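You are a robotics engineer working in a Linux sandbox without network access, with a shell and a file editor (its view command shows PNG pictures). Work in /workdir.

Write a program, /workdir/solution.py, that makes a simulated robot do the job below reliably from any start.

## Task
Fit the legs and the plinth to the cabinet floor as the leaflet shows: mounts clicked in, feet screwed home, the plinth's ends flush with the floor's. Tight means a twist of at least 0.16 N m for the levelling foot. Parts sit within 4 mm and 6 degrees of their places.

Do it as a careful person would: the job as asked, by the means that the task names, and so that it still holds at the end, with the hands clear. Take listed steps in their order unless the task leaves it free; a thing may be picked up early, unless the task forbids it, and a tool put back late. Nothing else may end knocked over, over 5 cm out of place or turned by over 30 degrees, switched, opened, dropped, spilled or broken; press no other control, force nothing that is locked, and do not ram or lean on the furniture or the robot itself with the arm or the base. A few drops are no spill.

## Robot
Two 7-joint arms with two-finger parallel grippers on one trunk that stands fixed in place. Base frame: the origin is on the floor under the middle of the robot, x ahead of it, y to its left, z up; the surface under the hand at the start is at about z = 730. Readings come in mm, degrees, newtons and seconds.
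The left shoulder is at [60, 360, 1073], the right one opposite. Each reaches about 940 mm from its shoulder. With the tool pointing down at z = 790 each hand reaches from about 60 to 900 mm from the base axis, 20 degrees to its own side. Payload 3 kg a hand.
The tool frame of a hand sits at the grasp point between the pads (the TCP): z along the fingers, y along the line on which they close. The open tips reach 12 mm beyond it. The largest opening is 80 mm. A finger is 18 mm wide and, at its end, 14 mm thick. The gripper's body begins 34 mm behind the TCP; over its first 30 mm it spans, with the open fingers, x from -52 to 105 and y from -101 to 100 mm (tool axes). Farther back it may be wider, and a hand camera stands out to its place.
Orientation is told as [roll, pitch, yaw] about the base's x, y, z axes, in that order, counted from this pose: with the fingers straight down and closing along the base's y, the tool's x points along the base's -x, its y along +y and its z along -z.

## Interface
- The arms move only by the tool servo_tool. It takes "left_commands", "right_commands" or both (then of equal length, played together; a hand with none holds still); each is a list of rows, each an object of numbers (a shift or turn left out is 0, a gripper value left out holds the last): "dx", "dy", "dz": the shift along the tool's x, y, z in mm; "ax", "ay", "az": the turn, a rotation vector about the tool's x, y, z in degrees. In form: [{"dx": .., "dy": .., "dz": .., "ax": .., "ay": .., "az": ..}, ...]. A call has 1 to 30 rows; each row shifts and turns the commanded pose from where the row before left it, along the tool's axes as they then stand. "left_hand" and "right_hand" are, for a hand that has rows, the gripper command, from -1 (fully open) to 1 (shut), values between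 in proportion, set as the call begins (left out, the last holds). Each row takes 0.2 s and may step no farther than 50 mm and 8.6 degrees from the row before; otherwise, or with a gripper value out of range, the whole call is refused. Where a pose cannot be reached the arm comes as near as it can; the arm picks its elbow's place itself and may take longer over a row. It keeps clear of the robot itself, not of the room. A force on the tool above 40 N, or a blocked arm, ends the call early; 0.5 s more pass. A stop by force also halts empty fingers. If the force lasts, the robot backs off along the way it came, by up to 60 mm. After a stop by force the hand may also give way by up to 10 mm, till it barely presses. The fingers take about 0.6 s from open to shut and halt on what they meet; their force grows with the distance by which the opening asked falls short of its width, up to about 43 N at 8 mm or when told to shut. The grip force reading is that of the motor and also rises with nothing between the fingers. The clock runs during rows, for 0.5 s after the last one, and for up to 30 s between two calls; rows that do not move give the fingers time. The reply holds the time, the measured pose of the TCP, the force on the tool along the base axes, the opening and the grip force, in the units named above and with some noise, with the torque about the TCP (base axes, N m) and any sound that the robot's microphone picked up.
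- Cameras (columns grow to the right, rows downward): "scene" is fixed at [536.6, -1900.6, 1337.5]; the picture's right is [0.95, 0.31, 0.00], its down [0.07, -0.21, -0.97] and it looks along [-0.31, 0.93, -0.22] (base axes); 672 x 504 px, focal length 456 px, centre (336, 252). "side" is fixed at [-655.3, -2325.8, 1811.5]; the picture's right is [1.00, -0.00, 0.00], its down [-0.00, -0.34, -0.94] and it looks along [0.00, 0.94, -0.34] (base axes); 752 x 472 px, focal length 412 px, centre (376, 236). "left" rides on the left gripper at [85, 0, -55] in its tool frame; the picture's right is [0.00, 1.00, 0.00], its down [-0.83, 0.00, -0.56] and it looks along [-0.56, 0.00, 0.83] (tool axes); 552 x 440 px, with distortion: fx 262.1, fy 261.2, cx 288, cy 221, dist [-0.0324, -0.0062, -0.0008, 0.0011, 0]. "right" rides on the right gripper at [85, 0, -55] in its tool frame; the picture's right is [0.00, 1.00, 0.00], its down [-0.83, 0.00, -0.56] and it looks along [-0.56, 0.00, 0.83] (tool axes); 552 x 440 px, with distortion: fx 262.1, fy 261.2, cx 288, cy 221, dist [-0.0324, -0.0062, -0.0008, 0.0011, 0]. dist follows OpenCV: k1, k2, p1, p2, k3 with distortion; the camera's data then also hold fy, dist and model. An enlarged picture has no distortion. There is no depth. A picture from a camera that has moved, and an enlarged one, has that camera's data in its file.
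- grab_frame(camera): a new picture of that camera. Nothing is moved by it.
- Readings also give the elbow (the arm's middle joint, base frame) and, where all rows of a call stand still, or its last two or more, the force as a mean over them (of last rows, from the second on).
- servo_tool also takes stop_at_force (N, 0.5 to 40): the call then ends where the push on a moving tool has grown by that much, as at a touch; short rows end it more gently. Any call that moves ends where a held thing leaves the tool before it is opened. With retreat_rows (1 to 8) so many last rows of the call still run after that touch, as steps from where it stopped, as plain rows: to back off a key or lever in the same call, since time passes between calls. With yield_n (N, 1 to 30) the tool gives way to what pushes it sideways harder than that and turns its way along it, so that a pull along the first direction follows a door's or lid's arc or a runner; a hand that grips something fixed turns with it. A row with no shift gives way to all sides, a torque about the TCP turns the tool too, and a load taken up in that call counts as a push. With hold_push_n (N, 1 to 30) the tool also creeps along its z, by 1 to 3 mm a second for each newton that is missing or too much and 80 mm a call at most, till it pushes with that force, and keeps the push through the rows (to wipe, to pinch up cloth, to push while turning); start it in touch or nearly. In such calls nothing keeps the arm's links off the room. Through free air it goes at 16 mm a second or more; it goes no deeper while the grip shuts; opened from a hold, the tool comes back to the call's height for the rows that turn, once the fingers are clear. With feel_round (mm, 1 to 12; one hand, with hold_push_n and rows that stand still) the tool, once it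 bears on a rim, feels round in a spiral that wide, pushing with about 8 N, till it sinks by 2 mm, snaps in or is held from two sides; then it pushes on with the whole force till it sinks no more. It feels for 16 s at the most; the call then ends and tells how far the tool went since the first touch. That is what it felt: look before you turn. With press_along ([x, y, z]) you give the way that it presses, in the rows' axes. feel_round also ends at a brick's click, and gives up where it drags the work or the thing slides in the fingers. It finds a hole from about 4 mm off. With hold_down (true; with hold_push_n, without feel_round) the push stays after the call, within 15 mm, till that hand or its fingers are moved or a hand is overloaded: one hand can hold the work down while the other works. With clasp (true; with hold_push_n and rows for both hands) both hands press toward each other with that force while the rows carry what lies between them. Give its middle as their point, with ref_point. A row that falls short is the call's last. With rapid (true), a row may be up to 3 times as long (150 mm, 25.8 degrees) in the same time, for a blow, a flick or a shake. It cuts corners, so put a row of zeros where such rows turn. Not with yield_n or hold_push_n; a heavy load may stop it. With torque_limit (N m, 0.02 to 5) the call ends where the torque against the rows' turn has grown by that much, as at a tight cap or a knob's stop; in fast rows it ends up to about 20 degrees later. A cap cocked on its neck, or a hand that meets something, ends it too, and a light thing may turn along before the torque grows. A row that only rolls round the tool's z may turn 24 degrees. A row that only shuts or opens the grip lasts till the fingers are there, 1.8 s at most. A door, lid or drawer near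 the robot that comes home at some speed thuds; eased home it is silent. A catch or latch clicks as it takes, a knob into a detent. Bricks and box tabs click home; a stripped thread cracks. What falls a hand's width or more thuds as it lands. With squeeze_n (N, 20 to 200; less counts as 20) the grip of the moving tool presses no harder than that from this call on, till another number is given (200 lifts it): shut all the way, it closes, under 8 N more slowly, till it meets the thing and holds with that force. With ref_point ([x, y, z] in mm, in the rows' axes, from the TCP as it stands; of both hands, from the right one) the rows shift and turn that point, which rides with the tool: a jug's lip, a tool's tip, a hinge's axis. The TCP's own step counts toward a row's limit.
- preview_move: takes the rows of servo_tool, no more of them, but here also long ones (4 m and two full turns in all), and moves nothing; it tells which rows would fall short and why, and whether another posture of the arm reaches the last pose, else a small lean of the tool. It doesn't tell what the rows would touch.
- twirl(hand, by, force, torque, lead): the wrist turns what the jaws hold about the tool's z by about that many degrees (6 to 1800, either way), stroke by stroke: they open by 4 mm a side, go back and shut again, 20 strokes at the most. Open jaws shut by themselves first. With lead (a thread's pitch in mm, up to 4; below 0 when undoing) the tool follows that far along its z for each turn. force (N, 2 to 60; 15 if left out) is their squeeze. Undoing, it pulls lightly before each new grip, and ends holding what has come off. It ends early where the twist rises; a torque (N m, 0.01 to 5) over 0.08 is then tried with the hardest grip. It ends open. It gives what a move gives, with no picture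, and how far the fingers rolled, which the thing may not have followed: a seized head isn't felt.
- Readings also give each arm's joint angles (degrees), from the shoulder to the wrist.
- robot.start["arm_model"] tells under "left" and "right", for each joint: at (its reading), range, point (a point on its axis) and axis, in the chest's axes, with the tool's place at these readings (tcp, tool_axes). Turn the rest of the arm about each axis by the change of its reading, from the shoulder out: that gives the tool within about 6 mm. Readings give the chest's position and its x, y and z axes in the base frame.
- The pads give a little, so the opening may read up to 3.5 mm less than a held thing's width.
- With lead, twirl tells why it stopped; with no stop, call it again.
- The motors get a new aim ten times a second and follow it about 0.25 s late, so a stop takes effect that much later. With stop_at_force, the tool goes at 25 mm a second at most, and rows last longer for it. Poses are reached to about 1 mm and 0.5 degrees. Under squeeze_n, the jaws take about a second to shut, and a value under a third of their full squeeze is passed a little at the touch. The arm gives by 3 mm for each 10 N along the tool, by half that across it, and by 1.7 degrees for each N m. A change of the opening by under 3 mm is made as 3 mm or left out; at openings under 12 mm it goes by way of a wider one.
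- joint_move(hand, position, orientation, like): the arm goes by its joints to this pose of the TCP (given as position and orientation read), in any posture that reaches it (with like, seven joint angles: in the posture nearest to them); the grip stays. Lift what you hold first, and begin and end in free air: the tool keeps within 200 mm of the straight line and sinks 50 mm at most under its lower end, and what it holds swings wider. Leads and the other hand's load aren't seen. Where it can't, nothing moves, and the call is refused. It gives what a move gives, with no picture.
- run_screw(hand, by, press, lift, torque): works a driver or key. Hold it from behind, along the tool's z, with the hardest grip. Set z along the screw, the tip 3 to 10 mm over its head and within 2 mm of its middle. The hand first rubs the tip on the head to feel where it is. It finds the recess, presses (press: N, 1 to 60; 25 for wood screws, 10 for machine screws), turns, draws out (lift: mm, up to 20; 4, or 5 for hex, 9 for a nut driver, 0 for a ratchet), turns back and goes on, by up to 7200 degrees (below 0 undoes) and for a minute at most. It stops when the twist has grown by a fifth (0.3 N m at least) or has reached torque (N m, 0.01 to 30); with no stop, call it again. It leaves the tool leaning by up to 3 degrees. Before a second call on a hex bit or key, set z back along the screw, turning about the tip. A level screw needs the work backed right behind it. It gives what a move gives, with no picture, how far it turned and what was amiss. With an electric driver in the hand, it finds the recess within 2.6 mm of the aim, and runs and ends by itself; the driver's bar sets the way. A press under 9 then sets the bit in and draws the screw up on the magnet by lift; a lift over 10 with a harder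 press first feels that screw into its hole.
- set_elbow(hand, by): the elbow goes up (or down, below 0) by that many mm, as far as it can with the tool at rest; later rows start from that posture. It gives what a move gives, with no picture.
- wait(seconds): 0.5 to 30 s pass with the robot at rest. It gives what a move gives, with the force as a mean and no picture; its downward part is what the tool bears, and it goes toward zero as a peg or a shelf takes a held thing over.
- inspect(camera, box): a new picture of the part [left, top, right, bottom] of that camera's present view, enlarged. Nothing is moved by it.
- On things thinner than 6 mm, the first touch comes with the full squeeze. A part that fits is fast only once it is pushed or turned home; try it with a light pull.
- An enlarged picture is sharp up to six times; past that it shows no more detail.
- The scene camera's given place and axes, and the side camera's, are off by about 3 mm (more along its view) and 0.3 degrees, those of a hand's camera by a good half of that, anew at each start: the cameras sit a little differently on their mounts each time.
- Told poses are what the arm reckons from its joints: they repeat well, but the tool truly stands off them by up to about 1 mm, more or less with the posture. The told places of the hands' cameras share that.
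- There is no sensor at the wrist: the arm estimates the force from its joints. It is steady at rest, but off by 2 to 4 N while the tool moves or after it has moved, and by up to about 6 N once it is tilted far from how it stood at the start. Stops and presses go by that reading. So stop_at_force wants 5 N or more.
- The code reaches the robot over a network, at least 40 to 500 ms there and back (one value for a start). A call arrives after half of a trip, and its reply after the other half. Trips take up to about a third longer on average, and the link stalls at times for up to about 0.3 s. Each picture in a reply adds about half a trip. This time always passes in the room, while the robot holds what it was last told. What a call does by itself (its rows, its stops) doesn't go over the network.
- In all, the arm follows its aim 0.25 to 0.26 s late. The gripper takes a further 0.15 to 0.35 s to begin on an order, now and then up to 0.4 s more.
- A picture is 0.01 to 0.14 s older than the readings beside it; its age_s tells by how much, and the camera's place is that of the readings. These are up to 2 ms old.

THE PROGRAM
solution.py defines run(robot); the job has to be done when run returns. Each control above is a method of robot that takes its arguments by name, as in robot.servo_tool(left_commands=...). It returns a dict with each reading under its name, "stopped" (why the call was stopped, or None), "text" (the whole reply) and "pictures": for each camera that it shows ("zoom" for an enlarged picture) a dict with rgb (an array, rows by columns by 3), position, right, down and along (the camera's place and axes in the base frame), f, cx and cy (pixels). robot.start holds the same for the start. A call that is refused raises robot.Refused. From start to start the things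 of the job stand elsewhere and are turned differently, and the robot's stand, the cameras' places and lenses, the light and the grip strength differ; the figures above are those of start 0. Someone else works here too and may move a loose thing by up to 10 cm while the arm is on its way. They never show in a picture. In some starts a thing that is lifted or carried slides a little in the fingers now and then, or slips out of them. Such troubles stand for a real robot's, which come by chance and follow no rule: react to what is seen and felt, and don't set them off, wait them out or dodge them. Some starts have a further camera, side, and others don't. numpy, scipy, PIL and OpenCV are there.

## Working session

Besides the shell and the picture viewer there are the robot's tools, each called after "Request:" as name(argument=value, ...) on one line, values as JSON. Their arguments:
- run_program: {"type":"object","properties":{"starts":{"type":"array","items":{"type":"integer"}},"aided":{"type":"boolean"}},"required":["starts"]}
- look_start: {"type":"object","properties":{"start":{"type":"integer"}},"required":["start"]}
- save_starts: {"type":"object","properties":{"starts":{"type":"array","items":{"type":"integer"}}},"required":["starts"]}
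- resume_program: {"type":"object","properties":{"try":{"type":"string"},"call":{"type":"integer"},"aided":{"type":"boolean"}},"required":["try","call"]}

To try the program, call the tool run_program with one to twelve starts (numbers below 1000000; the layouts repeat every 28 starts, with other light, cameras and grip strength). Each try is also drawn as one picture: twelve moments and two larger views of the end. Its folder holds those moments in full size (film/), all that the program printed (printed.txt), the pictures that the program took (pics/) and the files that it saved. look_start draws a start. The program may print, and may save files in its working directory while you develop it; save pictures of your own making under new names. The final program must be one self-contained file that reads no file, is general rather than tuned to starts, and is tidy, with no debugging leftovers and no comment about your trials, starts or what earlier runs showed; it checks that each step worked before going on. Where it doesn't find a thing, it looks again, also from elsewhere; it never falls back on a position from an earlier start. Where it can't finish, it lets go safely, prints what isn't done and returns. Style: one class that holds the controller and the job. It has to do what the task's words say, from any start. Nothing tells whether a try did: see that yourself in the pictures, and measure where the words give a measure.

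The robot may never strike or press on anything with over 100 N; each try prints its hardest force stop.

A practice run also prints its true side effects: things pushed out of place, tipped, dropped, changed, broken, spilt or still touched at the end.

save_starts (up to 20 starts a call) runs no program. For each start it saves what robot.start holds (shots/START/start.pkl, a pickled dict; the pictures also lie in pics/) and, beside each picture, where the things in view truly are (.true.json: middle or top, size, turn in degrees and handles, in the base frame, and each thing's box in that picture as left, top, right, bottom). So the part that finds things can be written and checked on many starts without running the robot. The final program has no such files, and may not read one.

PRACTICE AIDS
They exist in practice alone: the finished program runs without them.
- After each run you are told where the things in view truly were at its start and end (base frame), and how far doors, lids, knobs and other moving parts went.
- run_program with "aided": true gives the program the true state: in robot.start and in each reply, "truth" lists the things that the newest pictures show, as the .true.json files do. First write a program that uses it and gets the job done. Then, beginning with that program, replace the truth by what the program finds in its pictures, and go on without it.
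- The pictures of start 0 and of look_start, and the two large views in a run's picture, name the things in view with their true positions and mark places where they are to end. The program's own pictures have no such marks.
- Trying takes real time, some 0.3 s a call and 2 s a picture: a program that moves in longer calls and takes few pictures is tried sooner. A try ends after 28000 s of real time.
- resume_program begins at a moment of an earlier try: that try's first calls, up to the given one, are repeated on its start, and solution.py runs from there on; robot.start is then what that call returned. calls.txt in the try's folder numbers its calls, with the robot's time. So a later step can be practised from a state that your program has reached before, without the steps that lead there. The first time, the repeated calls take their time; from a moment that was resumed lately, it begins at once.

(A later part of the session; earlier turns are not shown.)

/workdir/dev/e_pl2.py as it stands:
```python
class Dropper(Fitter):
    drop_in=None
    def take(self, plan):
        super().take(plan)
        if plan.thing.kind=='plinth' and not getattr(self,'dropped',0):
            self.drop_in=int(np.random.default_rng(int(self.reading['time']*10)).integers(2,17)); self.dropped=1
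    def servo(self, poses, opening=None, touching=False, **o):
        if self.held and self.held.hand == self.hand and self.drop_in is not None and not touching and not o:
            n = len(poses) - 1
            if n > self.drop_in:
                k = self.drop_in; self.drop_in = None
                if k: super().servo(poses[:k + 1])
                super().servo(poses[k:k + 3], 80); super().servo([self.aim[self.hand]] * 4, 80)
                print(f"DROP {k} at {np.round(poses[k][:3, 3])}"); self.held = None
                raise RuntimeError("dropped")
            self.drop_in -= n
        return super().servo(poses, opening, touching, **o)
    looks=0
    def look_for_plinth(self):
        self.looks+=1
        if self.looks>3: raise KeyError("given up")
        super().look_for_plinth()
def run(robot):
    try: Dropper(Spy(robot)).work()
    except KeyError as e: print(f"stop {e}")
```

```bash
cd /workdir
for s in 9 70 42 6 19 3; do echo "== $s"; awk '/DROP/{f=1} f' runs/060_start$s/log.txt | cut -c1-170 | head -40; done
```

```text
== 9
[ 1191s] DROP 0 at [508. -55. 948.]
[ 1191s] Setback: dropped.
[ 1227s] floor [590.2, -51.9, 756.0] yaw 0.1 lean 0.0 plinth [737.5, -19.8, 737.3] yaw 6.2 lean 0.0
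[ 1227s] 
[ 1245s] unwind left True -38 [ -75.  -48.   30.  148.   23.   77. -138.]
[ 1247s]    now 4 [ -32.  -41.   -4.  148.   -2.   72. -114.] None
[ 1247s] by way of the park to [710.7, 187.5, 1088.1] yaw -0.0 lean 155.8
[ 1265s] by way of the park to [357.2, -112.5, 1078.6] yaw 180.0 lean 165.8
[ 1278s] unwind right True -35 [ -71.  -46.   28.  148.   21.   76. -136.]
[ 1280s]    now 4 [ -32.  -41.   -4.  148.   -2.   72. -114.] None
[ 1280s] by way of the park to [710.7, -112.5, 1088.1] yaw -0.0 lean 155.8
[ 1287s] plinth found 0.65 [510.7, -54.2, 764.6] yaw -0.1 lean 2.7
[ 1317s]   f115 plinth plinth 0.62 d[0.0, 2.8, 5.7] r[-0.6, -0.6, -0.0]
[ 1317s]   f116 plinth plinth 0.62 d[0.0, 2.8, 5.7] r[-0.6, -0.6, -0.0]
[ 1317s]   f117 plinth clip 0.73 d[0.0, 2.9, 8.6] r[-0.0, 0.0, 0.0]
[ 1317s] plinth misses [0.4, 0.2, -2.9] lean 0.8
[ 1324s] Done.
== 70
[ 1548s] DROP 8 at [673. -49. 950.]
[ 1548s] Setback: dropped.
[ 1585s] floor [634.0, -50.0, 756.0] yaw -0.1 lean 0.0 plinth [786.2, -48.9, 736.7] yaw 176.2 lean 0.0
[ 1585s] 
[ 1604s] unwind left True -41 [ -78.  -49.   33.  147.   25.   78. -141.]
[ 1606s]    now 5 [ -32.  -41.   -4.  149.   -2.   72. -114.] None
[ 1606s] by way of the park to [710.7, 187.5, 1088.1] yaw -0.0 lean 155.8
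[ 1628s] by way of the park to [357.2, -112.5, 1078.6] yaw 180.0 lean 165.8
[ 1642s] unwind right True -33 [ -70.  -46.   27.  148.   20.   76. -135.]
[ 1644s]    now 4 [ -32.  -41.   -4.  149.   -2.   72. -114.] None
[ 1644s] by way of the park to [710.7, -112.5, 1088.1] yaw -0.0 lean 155.8
[ 1651s] plinth found 0.46 [625.7, -46.1, 755.9] yaw -1.0 lean 0.9
[ 1651s] pick plinth [786.0, -49.0, 779.0] lean 0 right yaw 86 tilt 0 z 805.7 cost 1.0 real 1794
[ 1686s]   f129 stand plinth 0.31 d[12.3, 6.0, 0.0] r[-0.0, -0.0, -0.4]
[ 1686s] Setback: the plinth isn't where it was.
[ 1724s] floor [634.0, -50.0, 756.0] yaw -0.1 lean 0.0 plinth [786.2, -48.9, 736.7] yaw 176.2 lean 0.0
[ 1724s] 
[ 1733s] unwind left True -100 [-137.   80.  131.  143.  -51.  105.  -65.]
[ 1739s]    now 4 [ -32.  -41.   -4.  148.   -2.   72. -114.] None
[ 1739s] by way of the park to [385.3, 395.1, 1078.6] yaw 180.0 lean 165.8
[ 1758s] unwind left True -111 [-147.   69.  132.  144.  -44.   94.  -73.]
[ 1764s]    now 4 [ -32.  -41.   -4.  148.   -2.   72. -114.] None
[ 1778s] plinth found 0.50 [667.0, -49.4, 729.7] yaw 0.1 lean 0.9
[ 1778s] pick plinth [786.0, -49.0, 779.0] lean 0 right yaw 86 tilt 0 z 805.7 cost 2.5 real 1907
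[ 1813s]   f130 stand plinth 0.24 d[-7.5, -5.0, -0.2] r[-0.0, -0.0, -0.8]
[ 1813s] Setback: the plinth isn't where it was.
[ 1850s] floor [634.0, -50.0, 756.0] yaw -0.1 lean 0.0 plinth [786.2, -48.9, 736.7] yaw 176.2 lean 0.0
[ 1850s] 
[ 1862s] by way of the park to [404.9, 192.7, 1078.6] yaw 180.0 lean 165.8
[ 1876s] unwind left True -111 [-147.   70.  132.  144.  -44.   95.  -73.]
[ 1882s]    now 4 [ -33.  -40.   -3.  148.   -2.   72. -114.] None
[ 1882s] by way of the park to [758.3, 192.7, 1088.1] yaw -0.0 lean 155.8
[ 1905s] by way of the park to [404.9, -107.3, 1078.6] yaw 180.0 lean 165.8
[ 1918s] unwind right True -38 [ -74.  -48.   30.  148.   23.   77. -138.]
[ 1920s]    now 4 [ -32.  -41.   -4.  148.   -2.   72. -114.] None
[ 1920s] by way of the park to [758.3, -107.3, 1088.1] yaw -0.0 lean 155.8
[ 1926s] plinth found 0.47 [560.4, -61.8, 732.3] yaw -0.6 lean 31.2
[ 1926s] pick plinth [786.0, -49.0, 779.0] lean 0 right yaw 86 tilt 7 z 805.7 cost 2.5 real 2026
[ 1962s]   f131 stand plinth 0.29 d[-10.6, -16.7, -0.7] r[-0.0, 0.0, -0.7]
[ 1962s] Setback: the plinth isn't where it was.
== 42
[ 1779s] DROP 10 at [615. -48. 950.]
[ 1779s] Setback: dropped.
[ 1824s] floor [637.3, -52.1, 756.0] yaw 0.2 lean 0.0 plinth [782.9, -49.1, 736.2] yaw 176.8 lean 0.0
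[ 1824s] 
[ 1846s] unwind left True -41 [ -78.  -49.   33.  147.   25.   78. -141.]
[ 1848s]    now 4 [ -32.  -40.   -4.  148.   -2.   72. -114.] None
[ 1848s] by way of the park to [710.7, 187.5, 1088.1] yaw -0.0 lean 155.8
[ 1872s] by way of the park to [357.2, -112.5, 1078.6] yaw 180.0 lean 165.8
[ 1887s] unwind right True -35 [ -71.  -46.   28.  147.   20.   76. -136.]
[ 1889s]    now 5 [ -32.  -41.   -4.  148.   -2.   72. -114.] None
[ 1889s] by way of the park to [710.7, -112.5, 1088.1] yaw -0.0 lean 155.8
[ 1898s] plinth found 0.37 [832.9, 102.5, 760.3] yaw -0.1 lean 10.0
[ 1898s] pick plinth [783.0, -49.0, 779.0] lean 0 right yaw 87 tilt 0 z 805.2 cost 0.8 real 1977
[ 1936s]   f152 stand plinth 0.23 d[-10.3, -5.6, -0.0] r[-0.0, -0.0, -1.2]
[ 1936s] Setback: the plinth isn't where it was.
[ 1982s] floor [637.3, -52.1, 756.0] yaw 0.2 lean 0.0 plinth [782.9, -49.1, 736.2] yaw 176.8 lean 0.0
[ 1982s] 
[ 1993s] unwind left True -101 [-138.   80.  130.  143.  -50.  104.  -66.]
[ 1999s]    now 5 [ -32.  -40.   -4.  148.   -3.   72. -114.] None
[ 1999s] by way of the park to [385.3, 395.1, 1078.6] yaw 180.0 lean 165.8
[ 2021s] unwind left True -111 [-148.   69.  132.  145.  -44.   94.  -73.]
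[ 2027s]    now 4 [ -32.  -41.   -4.  149.   -2.   72. -114.] None
[ 2044s] plinth found 0.45 [729.7, -64.9, 731.1] yaw 0.2 lean 9.3
[ 2044s] pick plinth [783.0, -49.0, 779.0] lean 0 right yaw 87 tilt 0 z 805.2 cost 2.3 real 2082
[ 2080s]   f153 stand plinth 0.21 d[-10.1, -5.4, -0.0] r[0.0, -0.0, -1.2]
[ 2080s] Setback: the plinth isn't where it was.
[ 2124s] floor [637.3, -52.1, 756.0] yaw 0.2 lean 0.0 plinth [782.9, -49.1, 736.2] yaw 176.8 lean 0.0
[ 2124s] 
[ 2138s] by way of the park to [404.9, 192.7, 1078.6] yaw 180.0 lean 165.8
[ 2153s] unwind left True -110 [-147.   70.  132.  144.  -44.   95.  -72.]
[ 2159s]    now 4 [ -32.  -41.   -4.  148.   -2.   72. -115.] None
[ 2159s] by way of the park to [758.3, 192.7, 1088.1] yaw -0.0 lean 155.8
[ 2183s] by way of the park to [404.9, -107.3, 1078.6] yaw 180.0 lean 165.8
[ 2198s] unwind right True -38 [ -74.  -48.   30.  148.   23.   77. -138.]
[ 2200s]    now 4 [ -32.  -41.   -4.  148.   -2.   72. -114.] None
[ 2200s] by way of the park to [758.3, -107.3, 1088.1] yaw -0.0 lean 155.8
[ 2211s] plinth found 0.46 [736.6, -6.6, 756.7] yaw -0.0 lean 10.1
[ 2211s] pick plinth [783.0, -49.0, 779.0] lean 0 right yaw 87 tilt 7 z 805.2 cost 2.5 real 2206
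[ 2247s]   f154 stand plinth 0.28 d[-9.4, -13.2, -0.3] r[-0.0, -0.0, -0.7]
[ 2247s] Setback: the plinth isn't where it was.
== 6
[ 1890s] DROP 7 at [693. -74. 950.]
[ 1890s] Setback: dropped.
[ 1930s] floor [636.5, -50.3, 756.0] yaw 0.1 lean 0.0 plinth [772.6, -89.0, 736.2] yaw 175.6 lean 0.0
[ 1930s] 
[ 1950s] unwind left True -43 [ -80.  -50.   34.  147.   26.   79. -142.]
[ 1952s]    now 4 [ -32.  -41.   -4.  148.   -2.   72. -114.] None
[ 1952s] by way of the park to [710.7, 187.5, 1088.1] yaw -0.0 lean 155.8
[ 1976s] by way of the park to [357.2, -112.5, 1078.6] yaw 180.0 lean 165.8
[ 1989s] unwind right True -38 [ -75.  -48.   31.  147.   24.   77. -139.]
[ 1991s]    now 4 [ -32.  -40.   -4.  148.   -2.   72. -114.] None
[ 1991s] by way of the park to [710.7, -112.5, 1088.1] yaw -0.0 lean 155.8
[ 2000s] plinth found 0.49 [734.9, -48.3, 729.6] yaw 0.2 lean 2.7
[ 2000s] pick plinth [773.0, -89.0, 779.0] lean 0 right yaw 86 tilt 0 z 805.2 cost 0.0 real 2020
[ 2037s]   f158 stand plinth 0.25 d[8.9, -0.2, -0.3] r[-0.0, -0.0, 0.2]
[ 2037s] Setback: the plinth isn't where it was.
[ 2076s] floor [636.5, -50.3, 756.0] yaw 0.1 lean 0.0 plinth [772.6, -89.0, 736.2] yaw 175.6 lean 0.0
[ 2076s] 
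[ 2086s] unwind left True -100 [-137.   80.  130.  143.  -51.  104.  -66.]
[ 2092s]    now 4 [ -32.  -41.   -4.  149.   -2.   72. -114.] None
[ 2092s] by way of the park to [385.3, 395.1, 1078.6] yaw 180.0 lean 165.8
[ 2113s] unwind left True -111 [-148.   69.  132.  144.  -44.   94.  -73.]
[ 2118s]    now 4 [ -32.  -40.   -3.  148.   -2.   72. -114.] None
[ 2134s] plinth found 0.48 [733.3, -53.9, 757.1] yaw 0.2 lean 9.3
[ 2134s] pick plinth [773.0, -89.0, 779.0] lean 0 right yaw 86 tilt 0 z 805.2 cost 1.5 real 2120
[ 2170s]   f159 stand plinth 0.40 d[9.0, -0.6, -0.2] r[-0.0, -0.0, -0.1]
[ 2170s] Setback: the plinth isn't where it was.
[ 2194s] unwind right True -23 [ -60.  -43.   19.  148.   14.   74. -129.]
[ 2196s]    now 4 [ -32.  -41.   -4.  149.   -2.   72. -114.] None
[ 2211s] floor [636.5, -50.3, 756.0] yaw 0.1 lean 0.0 plinth [772.6, -89.0, 736.2] yaw 175.6 lean 0.0
[ 2211s] 
[ 2224s] by way of the park to [404.9, 192.7, 1078.6] yaw 180.0 lean 165.8
[ 2238s] unwind left True -36 [ -72.  -47.   29.  148.   22.   76. -137.]
[ 2240s]    now 4 [ -32.  -41.   -4.  148.   -2.   72. -114.] None
[ 2240s] by way of the park to [758.3, 192.7, 1088.1] yaw -0.0 lean 155.8
[ 2270s] plinth found 0.34 [740.8, -49.3, 731.1] yaw 0.3 lean 11.4
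[ 2270s] pick plinth [773.0, -89.0, 779.0] lean 0 right yaw 86 tilt 0 z 805.2 cost 2.6 real 2228
[ 2306s]   f160 stand plinth 0.33 d[8.8, -8.3, -0.2] r[-0.0, -0.0, -0.2]
[ 2306s] Setback: the plinth isn't where it was.
[ 2329s] unwind right True -45 [ -81.  -51.   35.  147.   27.   80. -142.]
[ 2331s]    now 4 [ -32.  -41.   -4.  148.   -3.   72. -114.] None
== 19
[ 1251s] DROP 9 at [676.  22. 950.]
[ 1251s] Setback: dropped.
[ 1286s] floor [635.1, -47.9, 756.0] yaw 0.2 lean 0.0 plinth [835.2, -26.4, 736.8] yaw 9.4 lean 0.0
[ 1286s] 
[ 1299s] by way of the park to [357.2, -112.5, 1078.6] yaw 180.0 lean 165.8
[ 1312s] unwind right True -46 [ -83.  -52.   36.  147.   29.   81. -144.]
[ 1314s]    now 5 [ -32.  -41.   -4.  148.   -2.   72. -114.] None
[ 1314s] by way of the park to [710.7, -112.5, 1088.1] yaw -0.0 lean 155.8
[ 1342s] unwind left True -38 [ -75.  -48.   31.  148.   23.   77. -139.]
[ 1344s]    now 4 [ -32.  -41.   -4.  148.   -2.   72. -114.] None
[ 1344s] by way of the park to [710.7, 187.5, 1088.1] yaw -0.0 lean 155.8
[ 1352s] plinth found 0.45 [732.3, -43.6, 730.9] yaw 0.2 lean 3.0
[ 1352s] pick plinth [835.0, -26.0, 779.0] lean 0 left yaw -81 tilt 23 z 808.6 cost 8.9 real 1571
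[ 1386s]   f131 stand plinth 0.33 d[6.0, 15.7, -0.6] r[0.0, -0.0, 0.7]
[ 1386s] Setback: the plinth isn't where it was.
[ 1428s] floor [635.1, -47.9, 756.0] yaw 0.2 lean 0.0 plinth [835.2, -26.4, 736.8] yaw 9.4 lean 0.0
[ 1428s] 
[ 1438s] unwind right True -103 [-140.   77.  131.  143.  -49.  102.  -68.]
[ 1443s]    now 4 [ -32.  -41.   -4.  149.   -2.   72. -115.] None
[ 1443s] by way of the park to [385.3, -504.9, 1078.6] yaw 180.0 lean 165.8
[ 1462s] unwind right True -34 [ -70.  -47.   27.  148.   20.   76. -135.]
[ 1463s]    now 4 [ -32.  -41.   -4.  148.   -2.   72. -114.] None
[ 1478s] plinth found 0.47 [730.6, -9.3, 757.6] yaw 0.1 lean 9.6
[ 1478s] pick plinth [835.0, -26.0, 779.0] lean 0 left yaw -81 tilt 23 z 808.6 cost 10.4 real 1664
[ 1512s]   f132 stand plinth 0.31 d[8.1, 11.1, -0.4] r[0.0, -0.0, 0.2]
[ 1512s] Setback: the plinth isn't where it was.
[ 1534s] unwind left True -112 [-148.   69.  133.  145.  -43.   94.  -74.]
[ 1540s]    now 4 [ -32.  -40.   -4.  148.   -2.   72. -114.] None
[ 1554s] floor [635.1, -47.9, 756.0] yaw 0.2 lean 0.0 plinth [835.2, -26.4, 736.8] yaw 9.4 lean 0.0
[ 1554s] 
[ 1567s] by way of the park to [404.9, -107.3, 1078.6] yaw 180.0 lean 165.8
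[ 1581s] unwind right True -38 [ -75.  -48.   30.  147.   23.   78. -138.]
[ 1583s]    now 4 [ -32.  -41.   -4.  149.   -2.   72. -114.] None
[ 1583s] by way of the park to [758.3, -107.3, 1088.1] yaw -0.0 lean 155.8
[ 1609s] plinth found 0.40 [739.5, -38.1, 731.8] yaw 0.3 lean 10.9
[ 1609s] pick plinth [835.0, -26.0, 779.0] lean 0 left yaw -81 tilt 23 z 808.6 cost 11.9 real 1805
[ 1646s]   f133 stand plinth 0.30 d[10.2, -1.4, 0.2] r[0.0, -0.0, 0.2]
[ 1646s] Setback: the plinth isn't where it was.
[ 1671s] unwind left True -27 [ -64.  -44.   22.  148.   16.   74. -132.]
[ 1672s]    now 4 [ -32.  -41.   -4.  149.   -2.   72. -114.] None
== 3
[ 1698s] DROP 8 at [667. -58. 950.]
[ 1698s] Setback: dropped.
[ 1737s] floor [634.1, -50.6, 756.0] yaw -0.1 lean 0.0 plinth [775.8, -66.5, 736.9] yaw 179.2 lean 0.0
[ 1737s] 
[ 1757s] unwind left True -38 [ -75.  -48.   31.  148.   23.   77. -138.]
[ 1759s]    now 4 [ -32.  -41.   -4.  148.   -2.   72. -114.] None
[ 1759s] by way of the park to [710.7, 187.5, 1088.1] yaw -0.0 lean 155.8
[ 1781s] by way of the park to [357.2, -112.5, 1078.6] yaw 180.0 lean 165.8
[ 1795s] unwind right True -33 [ -70.  -46.   27.  148.   20.   76. -136.]
[ 1797s]    now 4 [ -32.  -41.   -4.  149.   -2.   72. -114.] None
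[ 1797s] by way of the park to [710.7, -112.5, 1088.1] yaw -0.0 lean 155.8
[ 1805s] plinth found 0.53 [639.4, -52.4, 758.6] yaw -0.4 lean 0.5
[ 1805s] pick plinth [639.0, -53.0, 801.0] lean 1 right yaw 90 tilt 1 z 827.6 cost 0.0 real 1934
[ 1841s]   f147 stand plinth 0.84 d[-0.5, -4.4, -0.6] r[-0.0, -0.0, -0.0]
[ 1851s]   carry plinth z 950 950 over 80
[ 1855s]   route [419.0, 81.5, 1022.7] yaw 180.0 lean 169.2 left hand would fall short: row 5, 6 (row 5: the arm would meet the other arm; short by 22.0 mm and 4.0 degree
[ 1855s]   route [419.0, 81.5, 1022.7] yaw 180.0 lean 169.2 left hand would fall short: row 6, 7, 8 (row 6: the arm would meet the other arm; short by 33.0 mm and 5.0 deg
[ 1855s]   route [419.0, 81.5, 1022.7] yaw 180.0 lean 169.2 left hand would fall short: row 5, 6 (row 5: the arm would meet the other arm; short by 23.0 mm and 4.0 degree
[ 1855s]   route [419.0, 81.5, 1022.7] yaw 180.0 lean 169.2 left hand would fall short: row 6, 7, 8 (row 6: the arm would meet the other arm; short by 30.0 mm and 5.0 deg
[ 1859s]   f148 plinth plinth 0.75 d[-0.0, 3.5, 1.2] r[-0.3, 0.0, -0.1]
[ 1859s]   f149 plinth plinth 0.75 d[-0.0, 3.5, 1.2] r[-0.3, 0.0, -0.1]
[ 1859s]   f150 plinth clip 0.70 d[-0.0, 0.4, 0.7] r[-0.0, 0.0, 0.0]
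[ 1859s] plinth in hand [-2.9  0.  -0.5] [-0.   0.3  0.1]
[ 1864s] plinth 23 [ 2.4 -0.1 22.7] [-0.2  0.7 -0. ] [-3.9  0.8 -1.3]
[ 1867s] plinth 8 [2.  0.7 8.5] [-0.1  0.4 -0. ] [-3.4  0.3  1.1]
[ 1872s] plinth pressed [ 1.3  1.3 -1.2] [ 0.1  0.1 -0. ] [-6.7 -4.3 16.4]
[ 1874s]   f151 plinth plinth 0.71 d[-0.0, 0.4, 0.5] r[0.1, -0.0, -0.0]
[ 1874s]   f152 plinth plinth 0.71 d[-0.0, 0.4, 0.5] r[0.1, -0.0, -0.0]
[ 1874s]   f153 plinth clip 0.86 d[0.0, 0.7, 0.7] r[0.0, -0.0, -0.0]
[ 1874s] plinth in hand [ 0.2 -0.   0.2] [ 0.  -0.1  0. ]
[ 1874s] plinth misses [1.1, 0.3, -1.3] lean 0.2
[ 1880s]   f154 plinth plinth 0.79 d[-0.0, 0.2, -0.4] r[0.2, -0.3, -0.1]
[ 1880s]   f155 plinth plinth 0.79 d[-0.0, 0.2, -0.4] r[0.2, -0.3, -0.1]
[ 1880s]   f156 plinth clip 0.83 d[0.0, -0.2, 0.3] r[0.0, -0.0, -0.0]
[ 1880s] plinth misses [0.2, -0.1, -1.1] lean 0.3
[ 1888s] Done.
```

```bash
cd /workdir && grep -v "^\[ *[0-9]*s\]   f[0-9]" runs/060_start2/log.txt | cut -c1-220 | awk '/pick leg/{f=1} f' | head -120
```

```text
[  622s] pick leg [799.0, -170.0, 772.0] lean 0 right yaw -12 tilt 0 z 799.1 cost 0.3 real 760
[  628s] unwind left True 62 [ 25. -62. -45. 145. -39.  89. -79.]
[  631s]    now 4 [ -32.  -41.   -4.  148.   -3.   72. -114.] None
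[  650s]   carry leg z 910 910 over 171
[  662s]   hover 1 miss [ 0.14 -0.03 -0.33] [ 0.02  0.02 -0.2 ]
[  668s] enter leg [-0.22, -0.5, 3.43] (rim 21) [-1.2 -1.6  0.5]
[  673s] pressed [-0.12 -0.4   3.43] [-0.8 -1.9  7. ] 
[  680s] pick leg [575.0, -413.0, 771.0] lean 0 right yaw -33 tilt 7 z 798.4 cost 0.5 real 827
[  699s]   carry leg z 930 930 over 606
[  712s]   hover 0 miss [ 0.15  0.06 -0.4 ] [-0.12 -0.1   0.11]
[  719s] enter leg [-0.27, 0.47, 2.1] (rim 21) [-0.4  0.6  3. ]
[  724s] pressed [-0.22  0.41  2.1 ] [0.6 0.5 7.1] 
[  730s] pick leg [322.0, -128.0, 770.0] lean 0 right yaw 49 tilt 15 z 797.6 cost 1.2 real 882
[  750s]   carry leg z 870 883 over 227
[  752s]   servo_tool right [334.2, -120.9, 870.7] F[-1.4, -0.7, 1.4] gap 0.0  stopped in row 3 (right hand): the held thing left the tool; the commanded pose is now the measured one
[  752s] Setback: the hand met something: stopped in row 3 (right hand): the held thing left the tool; the commanded pose is now the measured one.
[  779s] unwind right True -25 [ -62.  -44.   20.  148.   15.   74. -130.]
[  781s]    now 4 [ -32.  -41.   -4.  148.   -2.   72. -114.] None
[  800s] strays [('leg', 2367, [275.0, -195.0, 746.0], 98)]
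[  824s] floor [588.2, 50.0, 756.0] yaw 0.0 lean 0.0 plinth [720.0, 63.1, 736.5] yaw 177.2 lean 0.0
[  824s] foot(386,171,744;0.42) foot(378,62,745;0.42) foot(420,-40,746;0.40) foot(395,-256,745;0.33) leg(853,-137,771;0.28) leg(274,-196,746,l90;2366.60)
[  824s] pick leg [853.0, -137.0, 771.0] lean 0 right yaw 14 tilt 15 z 798.4 cost 1.7 real 960
[  857s]   carry leg z 930 930 over 319
[  868s]   hover 0 miss [-0.09 -0.1  -0.2 ] [ 0.22 -0.02 -0.23]
[  875s] enter leg [0.17, -0.14, 0.9] (rim 21) [0.3 0.4 1.8]
[  880s] pressed [ 0.2  -0.16  0.9 ] [0.8 0.4 8.1] 
[  886s] pick leg [274.0, -196.0, 746.0] lean 90 left yaw -125 tilt 45 z 747.9 cost 9.0 real 1019
[  892s]   route [256.7, -219.9, 812.9] yaw 54.9 lean 135.0 left hand would fall short: row 7, 8 (row 7: the arm would meet the other arm; short by 117.0 mm and 9.0 degrees; no clear posture reaches the last pose from he
[  892s]   route [256.7, -219.9, 812.9] yaw 54.9 lean 135.0 left hand would fall short: row 10, 11 (row 10: the arm would meet the other arm; short by 77.0 mm and 16.0 degrees; no clear posture reaches the last pose from
[  892s]   route [256.7, -219.9, 812.9] yaw 54.9 lean 135.0 left hand would fall short: row 7, 8, 9 (row 7: the arm would meet the other arm; short by 22.0 mm and 2.0 degrees; no clear posture reaches the last pose from 
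[  892s]   route [256.7, -219.9, 812.9] yaw 54.9 lean 135.0 left hand would fall short: row 10, 11, 12 (row 10: the arm would meet the other arm; short by 21.0 mm and 4.0 degrees; no clear posture reaches the last pose f
[  892s] by way of the park to [256.7, -219.9, 812.9] yaw 54.9 lean 135.0
[  892s]   route [256.7, -219.9, 812.9] yaw 54.9 lean 135.0 left hand would fall short: row 7, 8 (row 7: the arm would meet the other arm; short by 117.0 mm and 9.0 degrees; no clear posture reaches the last pose from he
[  892s]   route [256.7, -219.9, 812.9] yaw 54.9 lean 135.0 left hand would fall short: row 10, 11 (row 10: the arm would meet the other arm; short by 77.0 mm and 16.0 degrees; no clear posture reaches the last pose from
[  892s]   route [256.7, -219.9, 812.9] yaw 54.9 lean 135.0 left hand would fall short: row 7, 8, 9 (row 7: the arm would meet the other arm; short by 22.0 mm and 2.0 degrees; no clear posture reaches the last pose from 
[  892s]   route [256.7, -219.9, 812.9] yaw 54.9 lean 135.0 left hand would fall short: row 10, 11, 12 (row 10: the arm would meet the other arm; short by 21.0 mm and 4.0 degrees; no clear posture reaches the last pose f
[  892s] Setback: no free way for the hand.
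[  922s] unwind left True -44 [ -81.  -51.   35.  147.   27.   79. -143.]
[  924s]    now 4 [ -32.  -41.   -4.  148.   -2.   72. -114.] None
[  936s] by way of the park to [394.8, -150.0, 1078.6] yaw 180.0 lean 165.8
[  952s] unwind right True -109 [-146.   71.  132.  144.  -45.   96.  -72.]
[  957s]    now 4 [ -32.  -40.   -3.  148.   -2.   72. -114.] None
[  957s] by way of the park to [748.3, -150.0, 1088.1] yaw -0.0 lean 155.8
[  967s] floor [588.2, 50.0, 756.0] yaw 0.0 lean 0.0 plinth [720.0, 63.1, 736.5] yaw 177.2 lean 0.0
[  967s] foot(386,171,744;0.42) foot(378,62,745;0.42) foot(420,-40,746;0.40) foot(395,-256,745;0.33) leg(274,-196,746,l90;2366.60)
[  967s] pick leg [274.0, -196.0, 746.0] lean 90 left yaw -125 tilt 45 z 747.9 cost 12.0 real 1068
[  978s]   route [256.7, -219.9, 812.9] yaw 54.9 lean 135.0 left hand would fall short: row 7, 8 (row 7: the arm would meet the other arm; short by 109.0 mm and 9.0 degrees; no clear posture reaches the last pose from he
[  978s]   route [256.7, -219.9, 812.9] yaw 54.9 lean 135.0 left hand would fall short: row 10, 11 (row 10: the arm would meet the other arm; short by 77.0 mm and 16.0 degrees; no clear posture reaches the last pose from
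[  978s]   route [256.7, -219.9, 812.9] yaw 54.9 lean 135.0 left hand would fall short: row 7, 8, 9 (row 7: the arm would meet the other arm; short by 22.0 mm and 2.0 degrees; no clear posture reaches the last pose from 
[  978s]   route [256.7, -219.9, 812.9] yaw 54.9 lean 135.0 left hand would fall short: row 10, 11, 12 (row 10: the arm would meet the other arm; short by 15.0 mm and 3.0 degrees; no clear posture reaches the last pose f
[  978s] by way of the park to [256.7, -219.9, 812.9] yaw 54.9 lean 135.0
[  978s]   route [256.7, -219.9, 812.9] yaw 54.9 lean 135.0 left hand would fall short: row 7, 8 (row 7: the arm would meet the other arm; short by 109.0 mm and 9.0 degrees; no clear posture reaches the last pose from he
[  978s]   route [256.7, -219.9, 812.9] yaw 54.9 lean 135.0 left hand would fall short: row 10, 11 (row 10: the arm would meet the other arm; short by 77.0 mm and 16.0 degrees; no clear posture reaches the last pose from
[  978s]   route [256.7, -219.9, 812.9] yaw 54.9 lean 135.0 left hand would fall short: row 7, 8, 9 (row 7: the arm would meet the other arm; short by 22.0 mm and 2.0 degrees; no clear posture reaches the last pose from 
[  978s]   route [256.7, -219.9, 812.9] yaw 54.9 lean 135.0 left hand would fall short: row 10, 11, 12 (row 10: the arm would meet the other arm; short by 15.0 mm and 3.0 degrees; no clear posture reaches the last pose f
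[  978s] Setback: no free way for the hand.
[ 1007s] unwind left True -45 [ -82.  -52.   35.  147.   28.   80. -143.]
[ 1010s]    now 4 [ -32.  -41.   -4.  149.   -2.   72. -114.] None
[ 1028s] floor [588.2, 50.0, 756.0] yaw 0.0 lean 0.0 plinth [720.0, 63.1, 736.5] yaw 177.2 lean 0.0
[ 1028s] foot(386,171,744;0.42) foot(378,62,745;0.42) foot(420,-40,746;0.40) foot(395,-256,745;0.33) leg(274,-196,746,l90;2366.60)
[ 1028s] pick leg [274.0, -196.0, 746.0] lean 90 left yaw -125 tilt 45 z 747.9 cost 15.0 real 1107
[ 1037s] unwind right True -112 [-148.   68.  132.  144.  -43.   94.  -74.]
[ 1043s]    now 4 [ -32.  -40.   -3.  148.   -2.   72. -114.] None
[ 1043s]   route [256.7, -219.9, 812.9] yaw 54.9 lean 135.0 left hand would fall short: row 7, 8 (row 7: the arm would meet the other arm; short by 100.0 mm and 8.0 degrees; no clear posture reaches the last pose from he
[ 1043s]   route [256.7, -219.9, 812.9] yaw 54.9 lean 135.0 left hand would fall short: row 10, 11 (row 10: the arm would meet the other arm; short by 71.0 mm and 15.0 degrees; no clear posture reaches the last pose from
[ 1043s]   route [256.7, -219.9, 812.9] yaw 54.9 lean 135.0 left hand would fall short: row 7, 8, 9 (row 7: the arm would meet the other arm; short by 11.0 mm and 1.0 degrees; no clear posture reaches the last pose from 
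[ 1043s]   route [256.7, -219.9, 812.9] yaw 54.9 lean 135.0 left hand would fall short: row 10, 11, 12 (row 10: the arm would meet the other arm; short by 4.0 mm and 1.0 degrees; no clear posture reaches the last pose fr
[ 1043s] by way of the park to [256.7, -219.9, 812.9] yaw 54.9 lean 135.0
[ 1043s]   route [256.7, -219.9, 812.9] yaw 54.9 lean 135.0 left hand would fall short: row 7, 8 (row 7: the arm would meet the other arm; short by 100.0 mm and 8.0 degrees; no clear posture reaches the last pose from he
[ 1043s]   route [256.7, -219.9, 812.9] yaw 54.9 lean 135.0 left hand would fall short: row 10, 11 (row 10: the arm would meet the other arm; short by 71.0 mm and 15.0 degrees; no clear posture reaches the last pose from
[ 1043s]   route [256.7, -219.9, 812.9] yaw 54.9 lean 135.0 left hand would fall short: row 7, 8, 9 (row 7: the arm would meet the other arm; short by 11.0 mm and 1.0 degrees; no clear posture reaches the last pose from 
[ 1043s]   route [256.7, -219.9, 812.9] yaw 54.9 lean 135.0 left hand would fall short: row 10, 11, 12 (row 10: the arm would meet the other arm; short by 4.0 mm and 1.0 degrees; no clear posture reaches the last pose fr
[ 1043s] Setback: no free way for the hand.
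[ 1072s] unwind left True -45 [ -82.  -52.   35.  147.   27.   80. -143.]
[ 1074s]    now 4 [ -32.  -41.   -4.  149.   -2.   72. -114.] None
[ 1093s] floor [588.2, 50.0, 756.0] yaw 0.0 lean 0.0 plinth [720.0, 63.1, 736.5] yaw 177.2 lean 0.0
[ 1093s] foot(386,171,744;0.42) foot(378,62,745;0.42) foot(420,-40,746;0.40) foot(395,-256,745;0.33) leg(274,-196,746,l90;2366.60)
[ 1093s] pick leg [274.0, -196.0, 746.0] lean 90 left yaw -125 tilt 45 z 747.9 cost 18.0 real 1149
[ 1102s] unwind right True -45 [ -81.  -51.   35.  147.   28.   80. -143.]
[ 1105s]    now 4 [ -32.  -41.   -4.  149.   -2.   72. -114.] None
[ 1105s]   route [256.7, -219.9, 812.9] yaw 54.9 lean 135.0 left hand would fall short: row 7, 8 (row 7: the arm would meet the other arm; short by 99.0 mm and 8.0 degrees; no clear posture reaches the last pose from her
[ 1105s]   route [256.7, -219.9, 812.9] yaw 54.9 lean 135.0 left hand would fall short: row 10, 11 (row 10: the arm would meet the other arm; short by 71.0 mm and 15.0 degrees; no clear posture reaches the last pose from
[ 1105s]   route [256.7, -219.9, 812.9] yaw 54.9 lean 135.0 left hand would fall short: row 8, 9 (row 8: the arm would meet the other arm; short by 124.0 mm and 0.0 degrees; no clear posture reaches the last pose from he
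[ 1105s]   route [256.7, -219.9, 812.9] yaw 54.9 lean 135.0 left hand would fall short: row 11, 12 (row 11: the arm would meet the other arm; short by 124.0 mm and 1.0 degrees; no clear posture reaches the last pose from
[ 1105s] by way of the park to [256.7, -219.9, 812.9] yaw 54.9 lean 135.0
[ 1105s]   route [256.7, -219.9, 812.9] yaw 54.9 lean 135.0 left hand would fall short: row 7, 8 (row 7: the arm would meet the other arm; short by 99.0 mm and 8.0 degrees; no clear posture reaches the last pose from her
[ 1105s]   route [256.7, -219.9, 812.9] yaw 54.9 lean 135.0 left hand would fall short: row 10, 11 (row 10: the arm would meet the other arm; short by 71.0 mm and 15.0 degrees; no clear posture reaches the last pose from
[ 1105s]   route [256.7, -219.9, 812.9] yaw 54.9 lean 135.0 left hand would fall short: row 8, 9 (row 8: the arm would meet the other arm; short by 124.0 mm and 0.0 degrees; no clear posture reaches the last pose from he
[ 1105s]   route [256.7, -219.9, 812.9] yaw 54.9 lean 135.0 left hand would fall short: row 11, 12 (row 11: the arm would meet the other arm; short by 124.0 mm and 1.0 degrees; no clear posture reaches the last pose from
[ 1105s] Setback: no free way for the hand.
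[ 1134s] unwind left True -45 [ -82.  -51.   36.  147.   28.   80. -143.]
[ 1136s]    now 5 [ -32.  -41.   -4.  148.   -2.   72. -114.] None
[ 1154s] floor [588.2, 50.0, 756.0] yaw 0.0 lean 0.0 plinth [720.0, 63.1, 736.5] yaw 177.2 lean 0.0
[ 1154s] foot(386,171,744;0.42) foot(378,62,745;0.42) foot(420,-40,746;0.40) foot(395,-256,745;0.33) leg(274,-196,746,l90;2366.60)
[ 1154s] pick leg [274.0, -196.0, 746.0] lean 90 left yaw 37 tilt 30 z 755.7 cost 18.7 real 1188
[ 1164s] unwind right True -45 [ -82.  -51.   36.  147.   28.   80. -143.]
[ 1166s]    now 4 [ -32.  -41.   -4.  148.   -2.   72. -114.] None
[ 1166s]   route [266.3, -235.8, 818.7] yaw -146.7 lean 150.2 left hand would fall short: row 7, 8 (row 7: the arm would meet the other arm; short by 57.0 mm and 9.0 degrees; no clear posture reaches the last pose from h
[ 1166s]   route [266.3, -235.8, 818.7] yaw -146.7 lean 150.2 left hand would fall short: row 10, 11 (row 10: the arm would meet the other arm; short by 50.0 mm and 7.0 degrees; no clear posture reaches the last pose fro
[ 1166s]   route [266.3, -235.8, 818.7] yaw -146.7 lean 150.2 left hand would fall short: row 7, 8, 9 (row 7: the arm would meet the other arm; short by 46.0 mm and 7.0 degrees; no clear posture reaches the last pose fro
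[ 1166s]   route [266.3, -235.8, 818.7] yaw -146.7 lean 150.2 left hand would fall short: row 11, 12 (row 11: the arm would meet the other arm; short by 72.0 mm and 0.0 degrees; no clear posture reaches the last pose fro
[ 1166s] by way of the park to [266.3, -235.8, 818.7] yaw -146.7 lean 150.2
[ 1166s]   route [266.3, -235.8, 818.7] yaw -146.7 lean 150.2 left hand would fall short: row 7, 8 (row 7: the arm would meet the other arm; short by 57.0 mm and 9.0 degrees; no clear posture reaches the last pose from h
[ 1166s]   route [266.3, -235.8, 818.7] yaw -146.7 lean 150.2 left hand would fall short: row 10, 11 (row 10: the arm would meet the other arm; short by 50.0 mm and 7.0 degrees; no clear posture reaches the last pose fro
[ 1166s]   route [266.3, -235.8, 818.7] yaw -146.7 lean 150.2 left hand would fall short: row 7, 8, 9 (row 7: the arm would meet the other arm; short by 46.0 mm and 7.0 degrees; no clear posture reaches the last pose fro
[ 1166s]   route [266.3, -235.8, 818.7] yaw -146.7 lean 150.2 left hand would fall short: row 11, 12 (row 11: the arm would meet the other arm; short by 72.0 mm and 0.0 degrees; no clear posture reaches the last pose fro
[ 1166s] Setback: no free way for the hand.
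[ 1195s] unwind left True -46 [ -82.  -51.   36.  147.   28.   80. -143.]
[ 1198s]    now 4 [ -32.  -41.   -4.  149.   -2.   72. -114.] None
[ 1216s] floor [588.2, 50.0, 756.0] yaw 0.0 lean 0.0 plinth [720.0, 63.1, 736.5] yaw 177.2 lean 0.0
[ 1216s] foot(386,171,744;0.42) foot(378,62,745;0.42) foot(420,-40,746;0.40) foot(395,-256,745;0.33) leg(274,-196,746,l90;2366.60)
[ 1216s] pick leg [274.0, -196.0, 746.0] lean 90 left yaw 37 tilt 30 z 757.9 cost 19.8 real 1227
[ 1225s] unwind right True -45 [ -82.  -51.   36.  147.   28.   80. -143.]
[ 1228s]    now 4 [ -32.  -41.   -4.  148.   -2.   72. -114.] None
[ 1228s]   route [291.3, -204.1, 820.8] yaw -146.7 lean 150.2 left hand would fall short: row 7, 8 (row 7: the arm would meet the other arm; short by 22.0 mm and 3.0 degrees; no clear posture reaches the last pose from h
[ 1228s]   route [291.3, -204.1, 820.8] yaw -146.7 lean 150.2 left hand would fall short: row 10, 11 (row 10: the arm would meet the other arm; short by 18.0 mm and 3.0 degrees; no clear posture reaches the last pose fro
[ 1228s]   route [291.3, -204.1, 820.8] yaw -146.7 lean 150.2 left hand would fall short: row 8, 9 (row 8: the arm would meet the other arm; short by 50.0 mm and 0.0 degrees; no clear posture reaches the last pose from h
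[ 1228s]   route [291.3, -204.1, 820.8] yaw -146.7 lean 150.2 left hand would fall short: row 11, 12 (row 11: the arm would meet the other arm; short by 41.0 mm and 0.0 degrees; no clear posture reaches the last pose fro
[ 1228s] by way of the park to [291.3, -204.1, 820.8] yaw -146.7 lean 150.2
[ 1228s]   route [291.3, -204.1, 820.8] yaw -146.7 lean 150.2 left hand would fall short: row 7, 8 (row 7: the arm would meet the other arm; short by 22.0 mm and 3.0 degrees; no clear posture reaches the last pose from h
```

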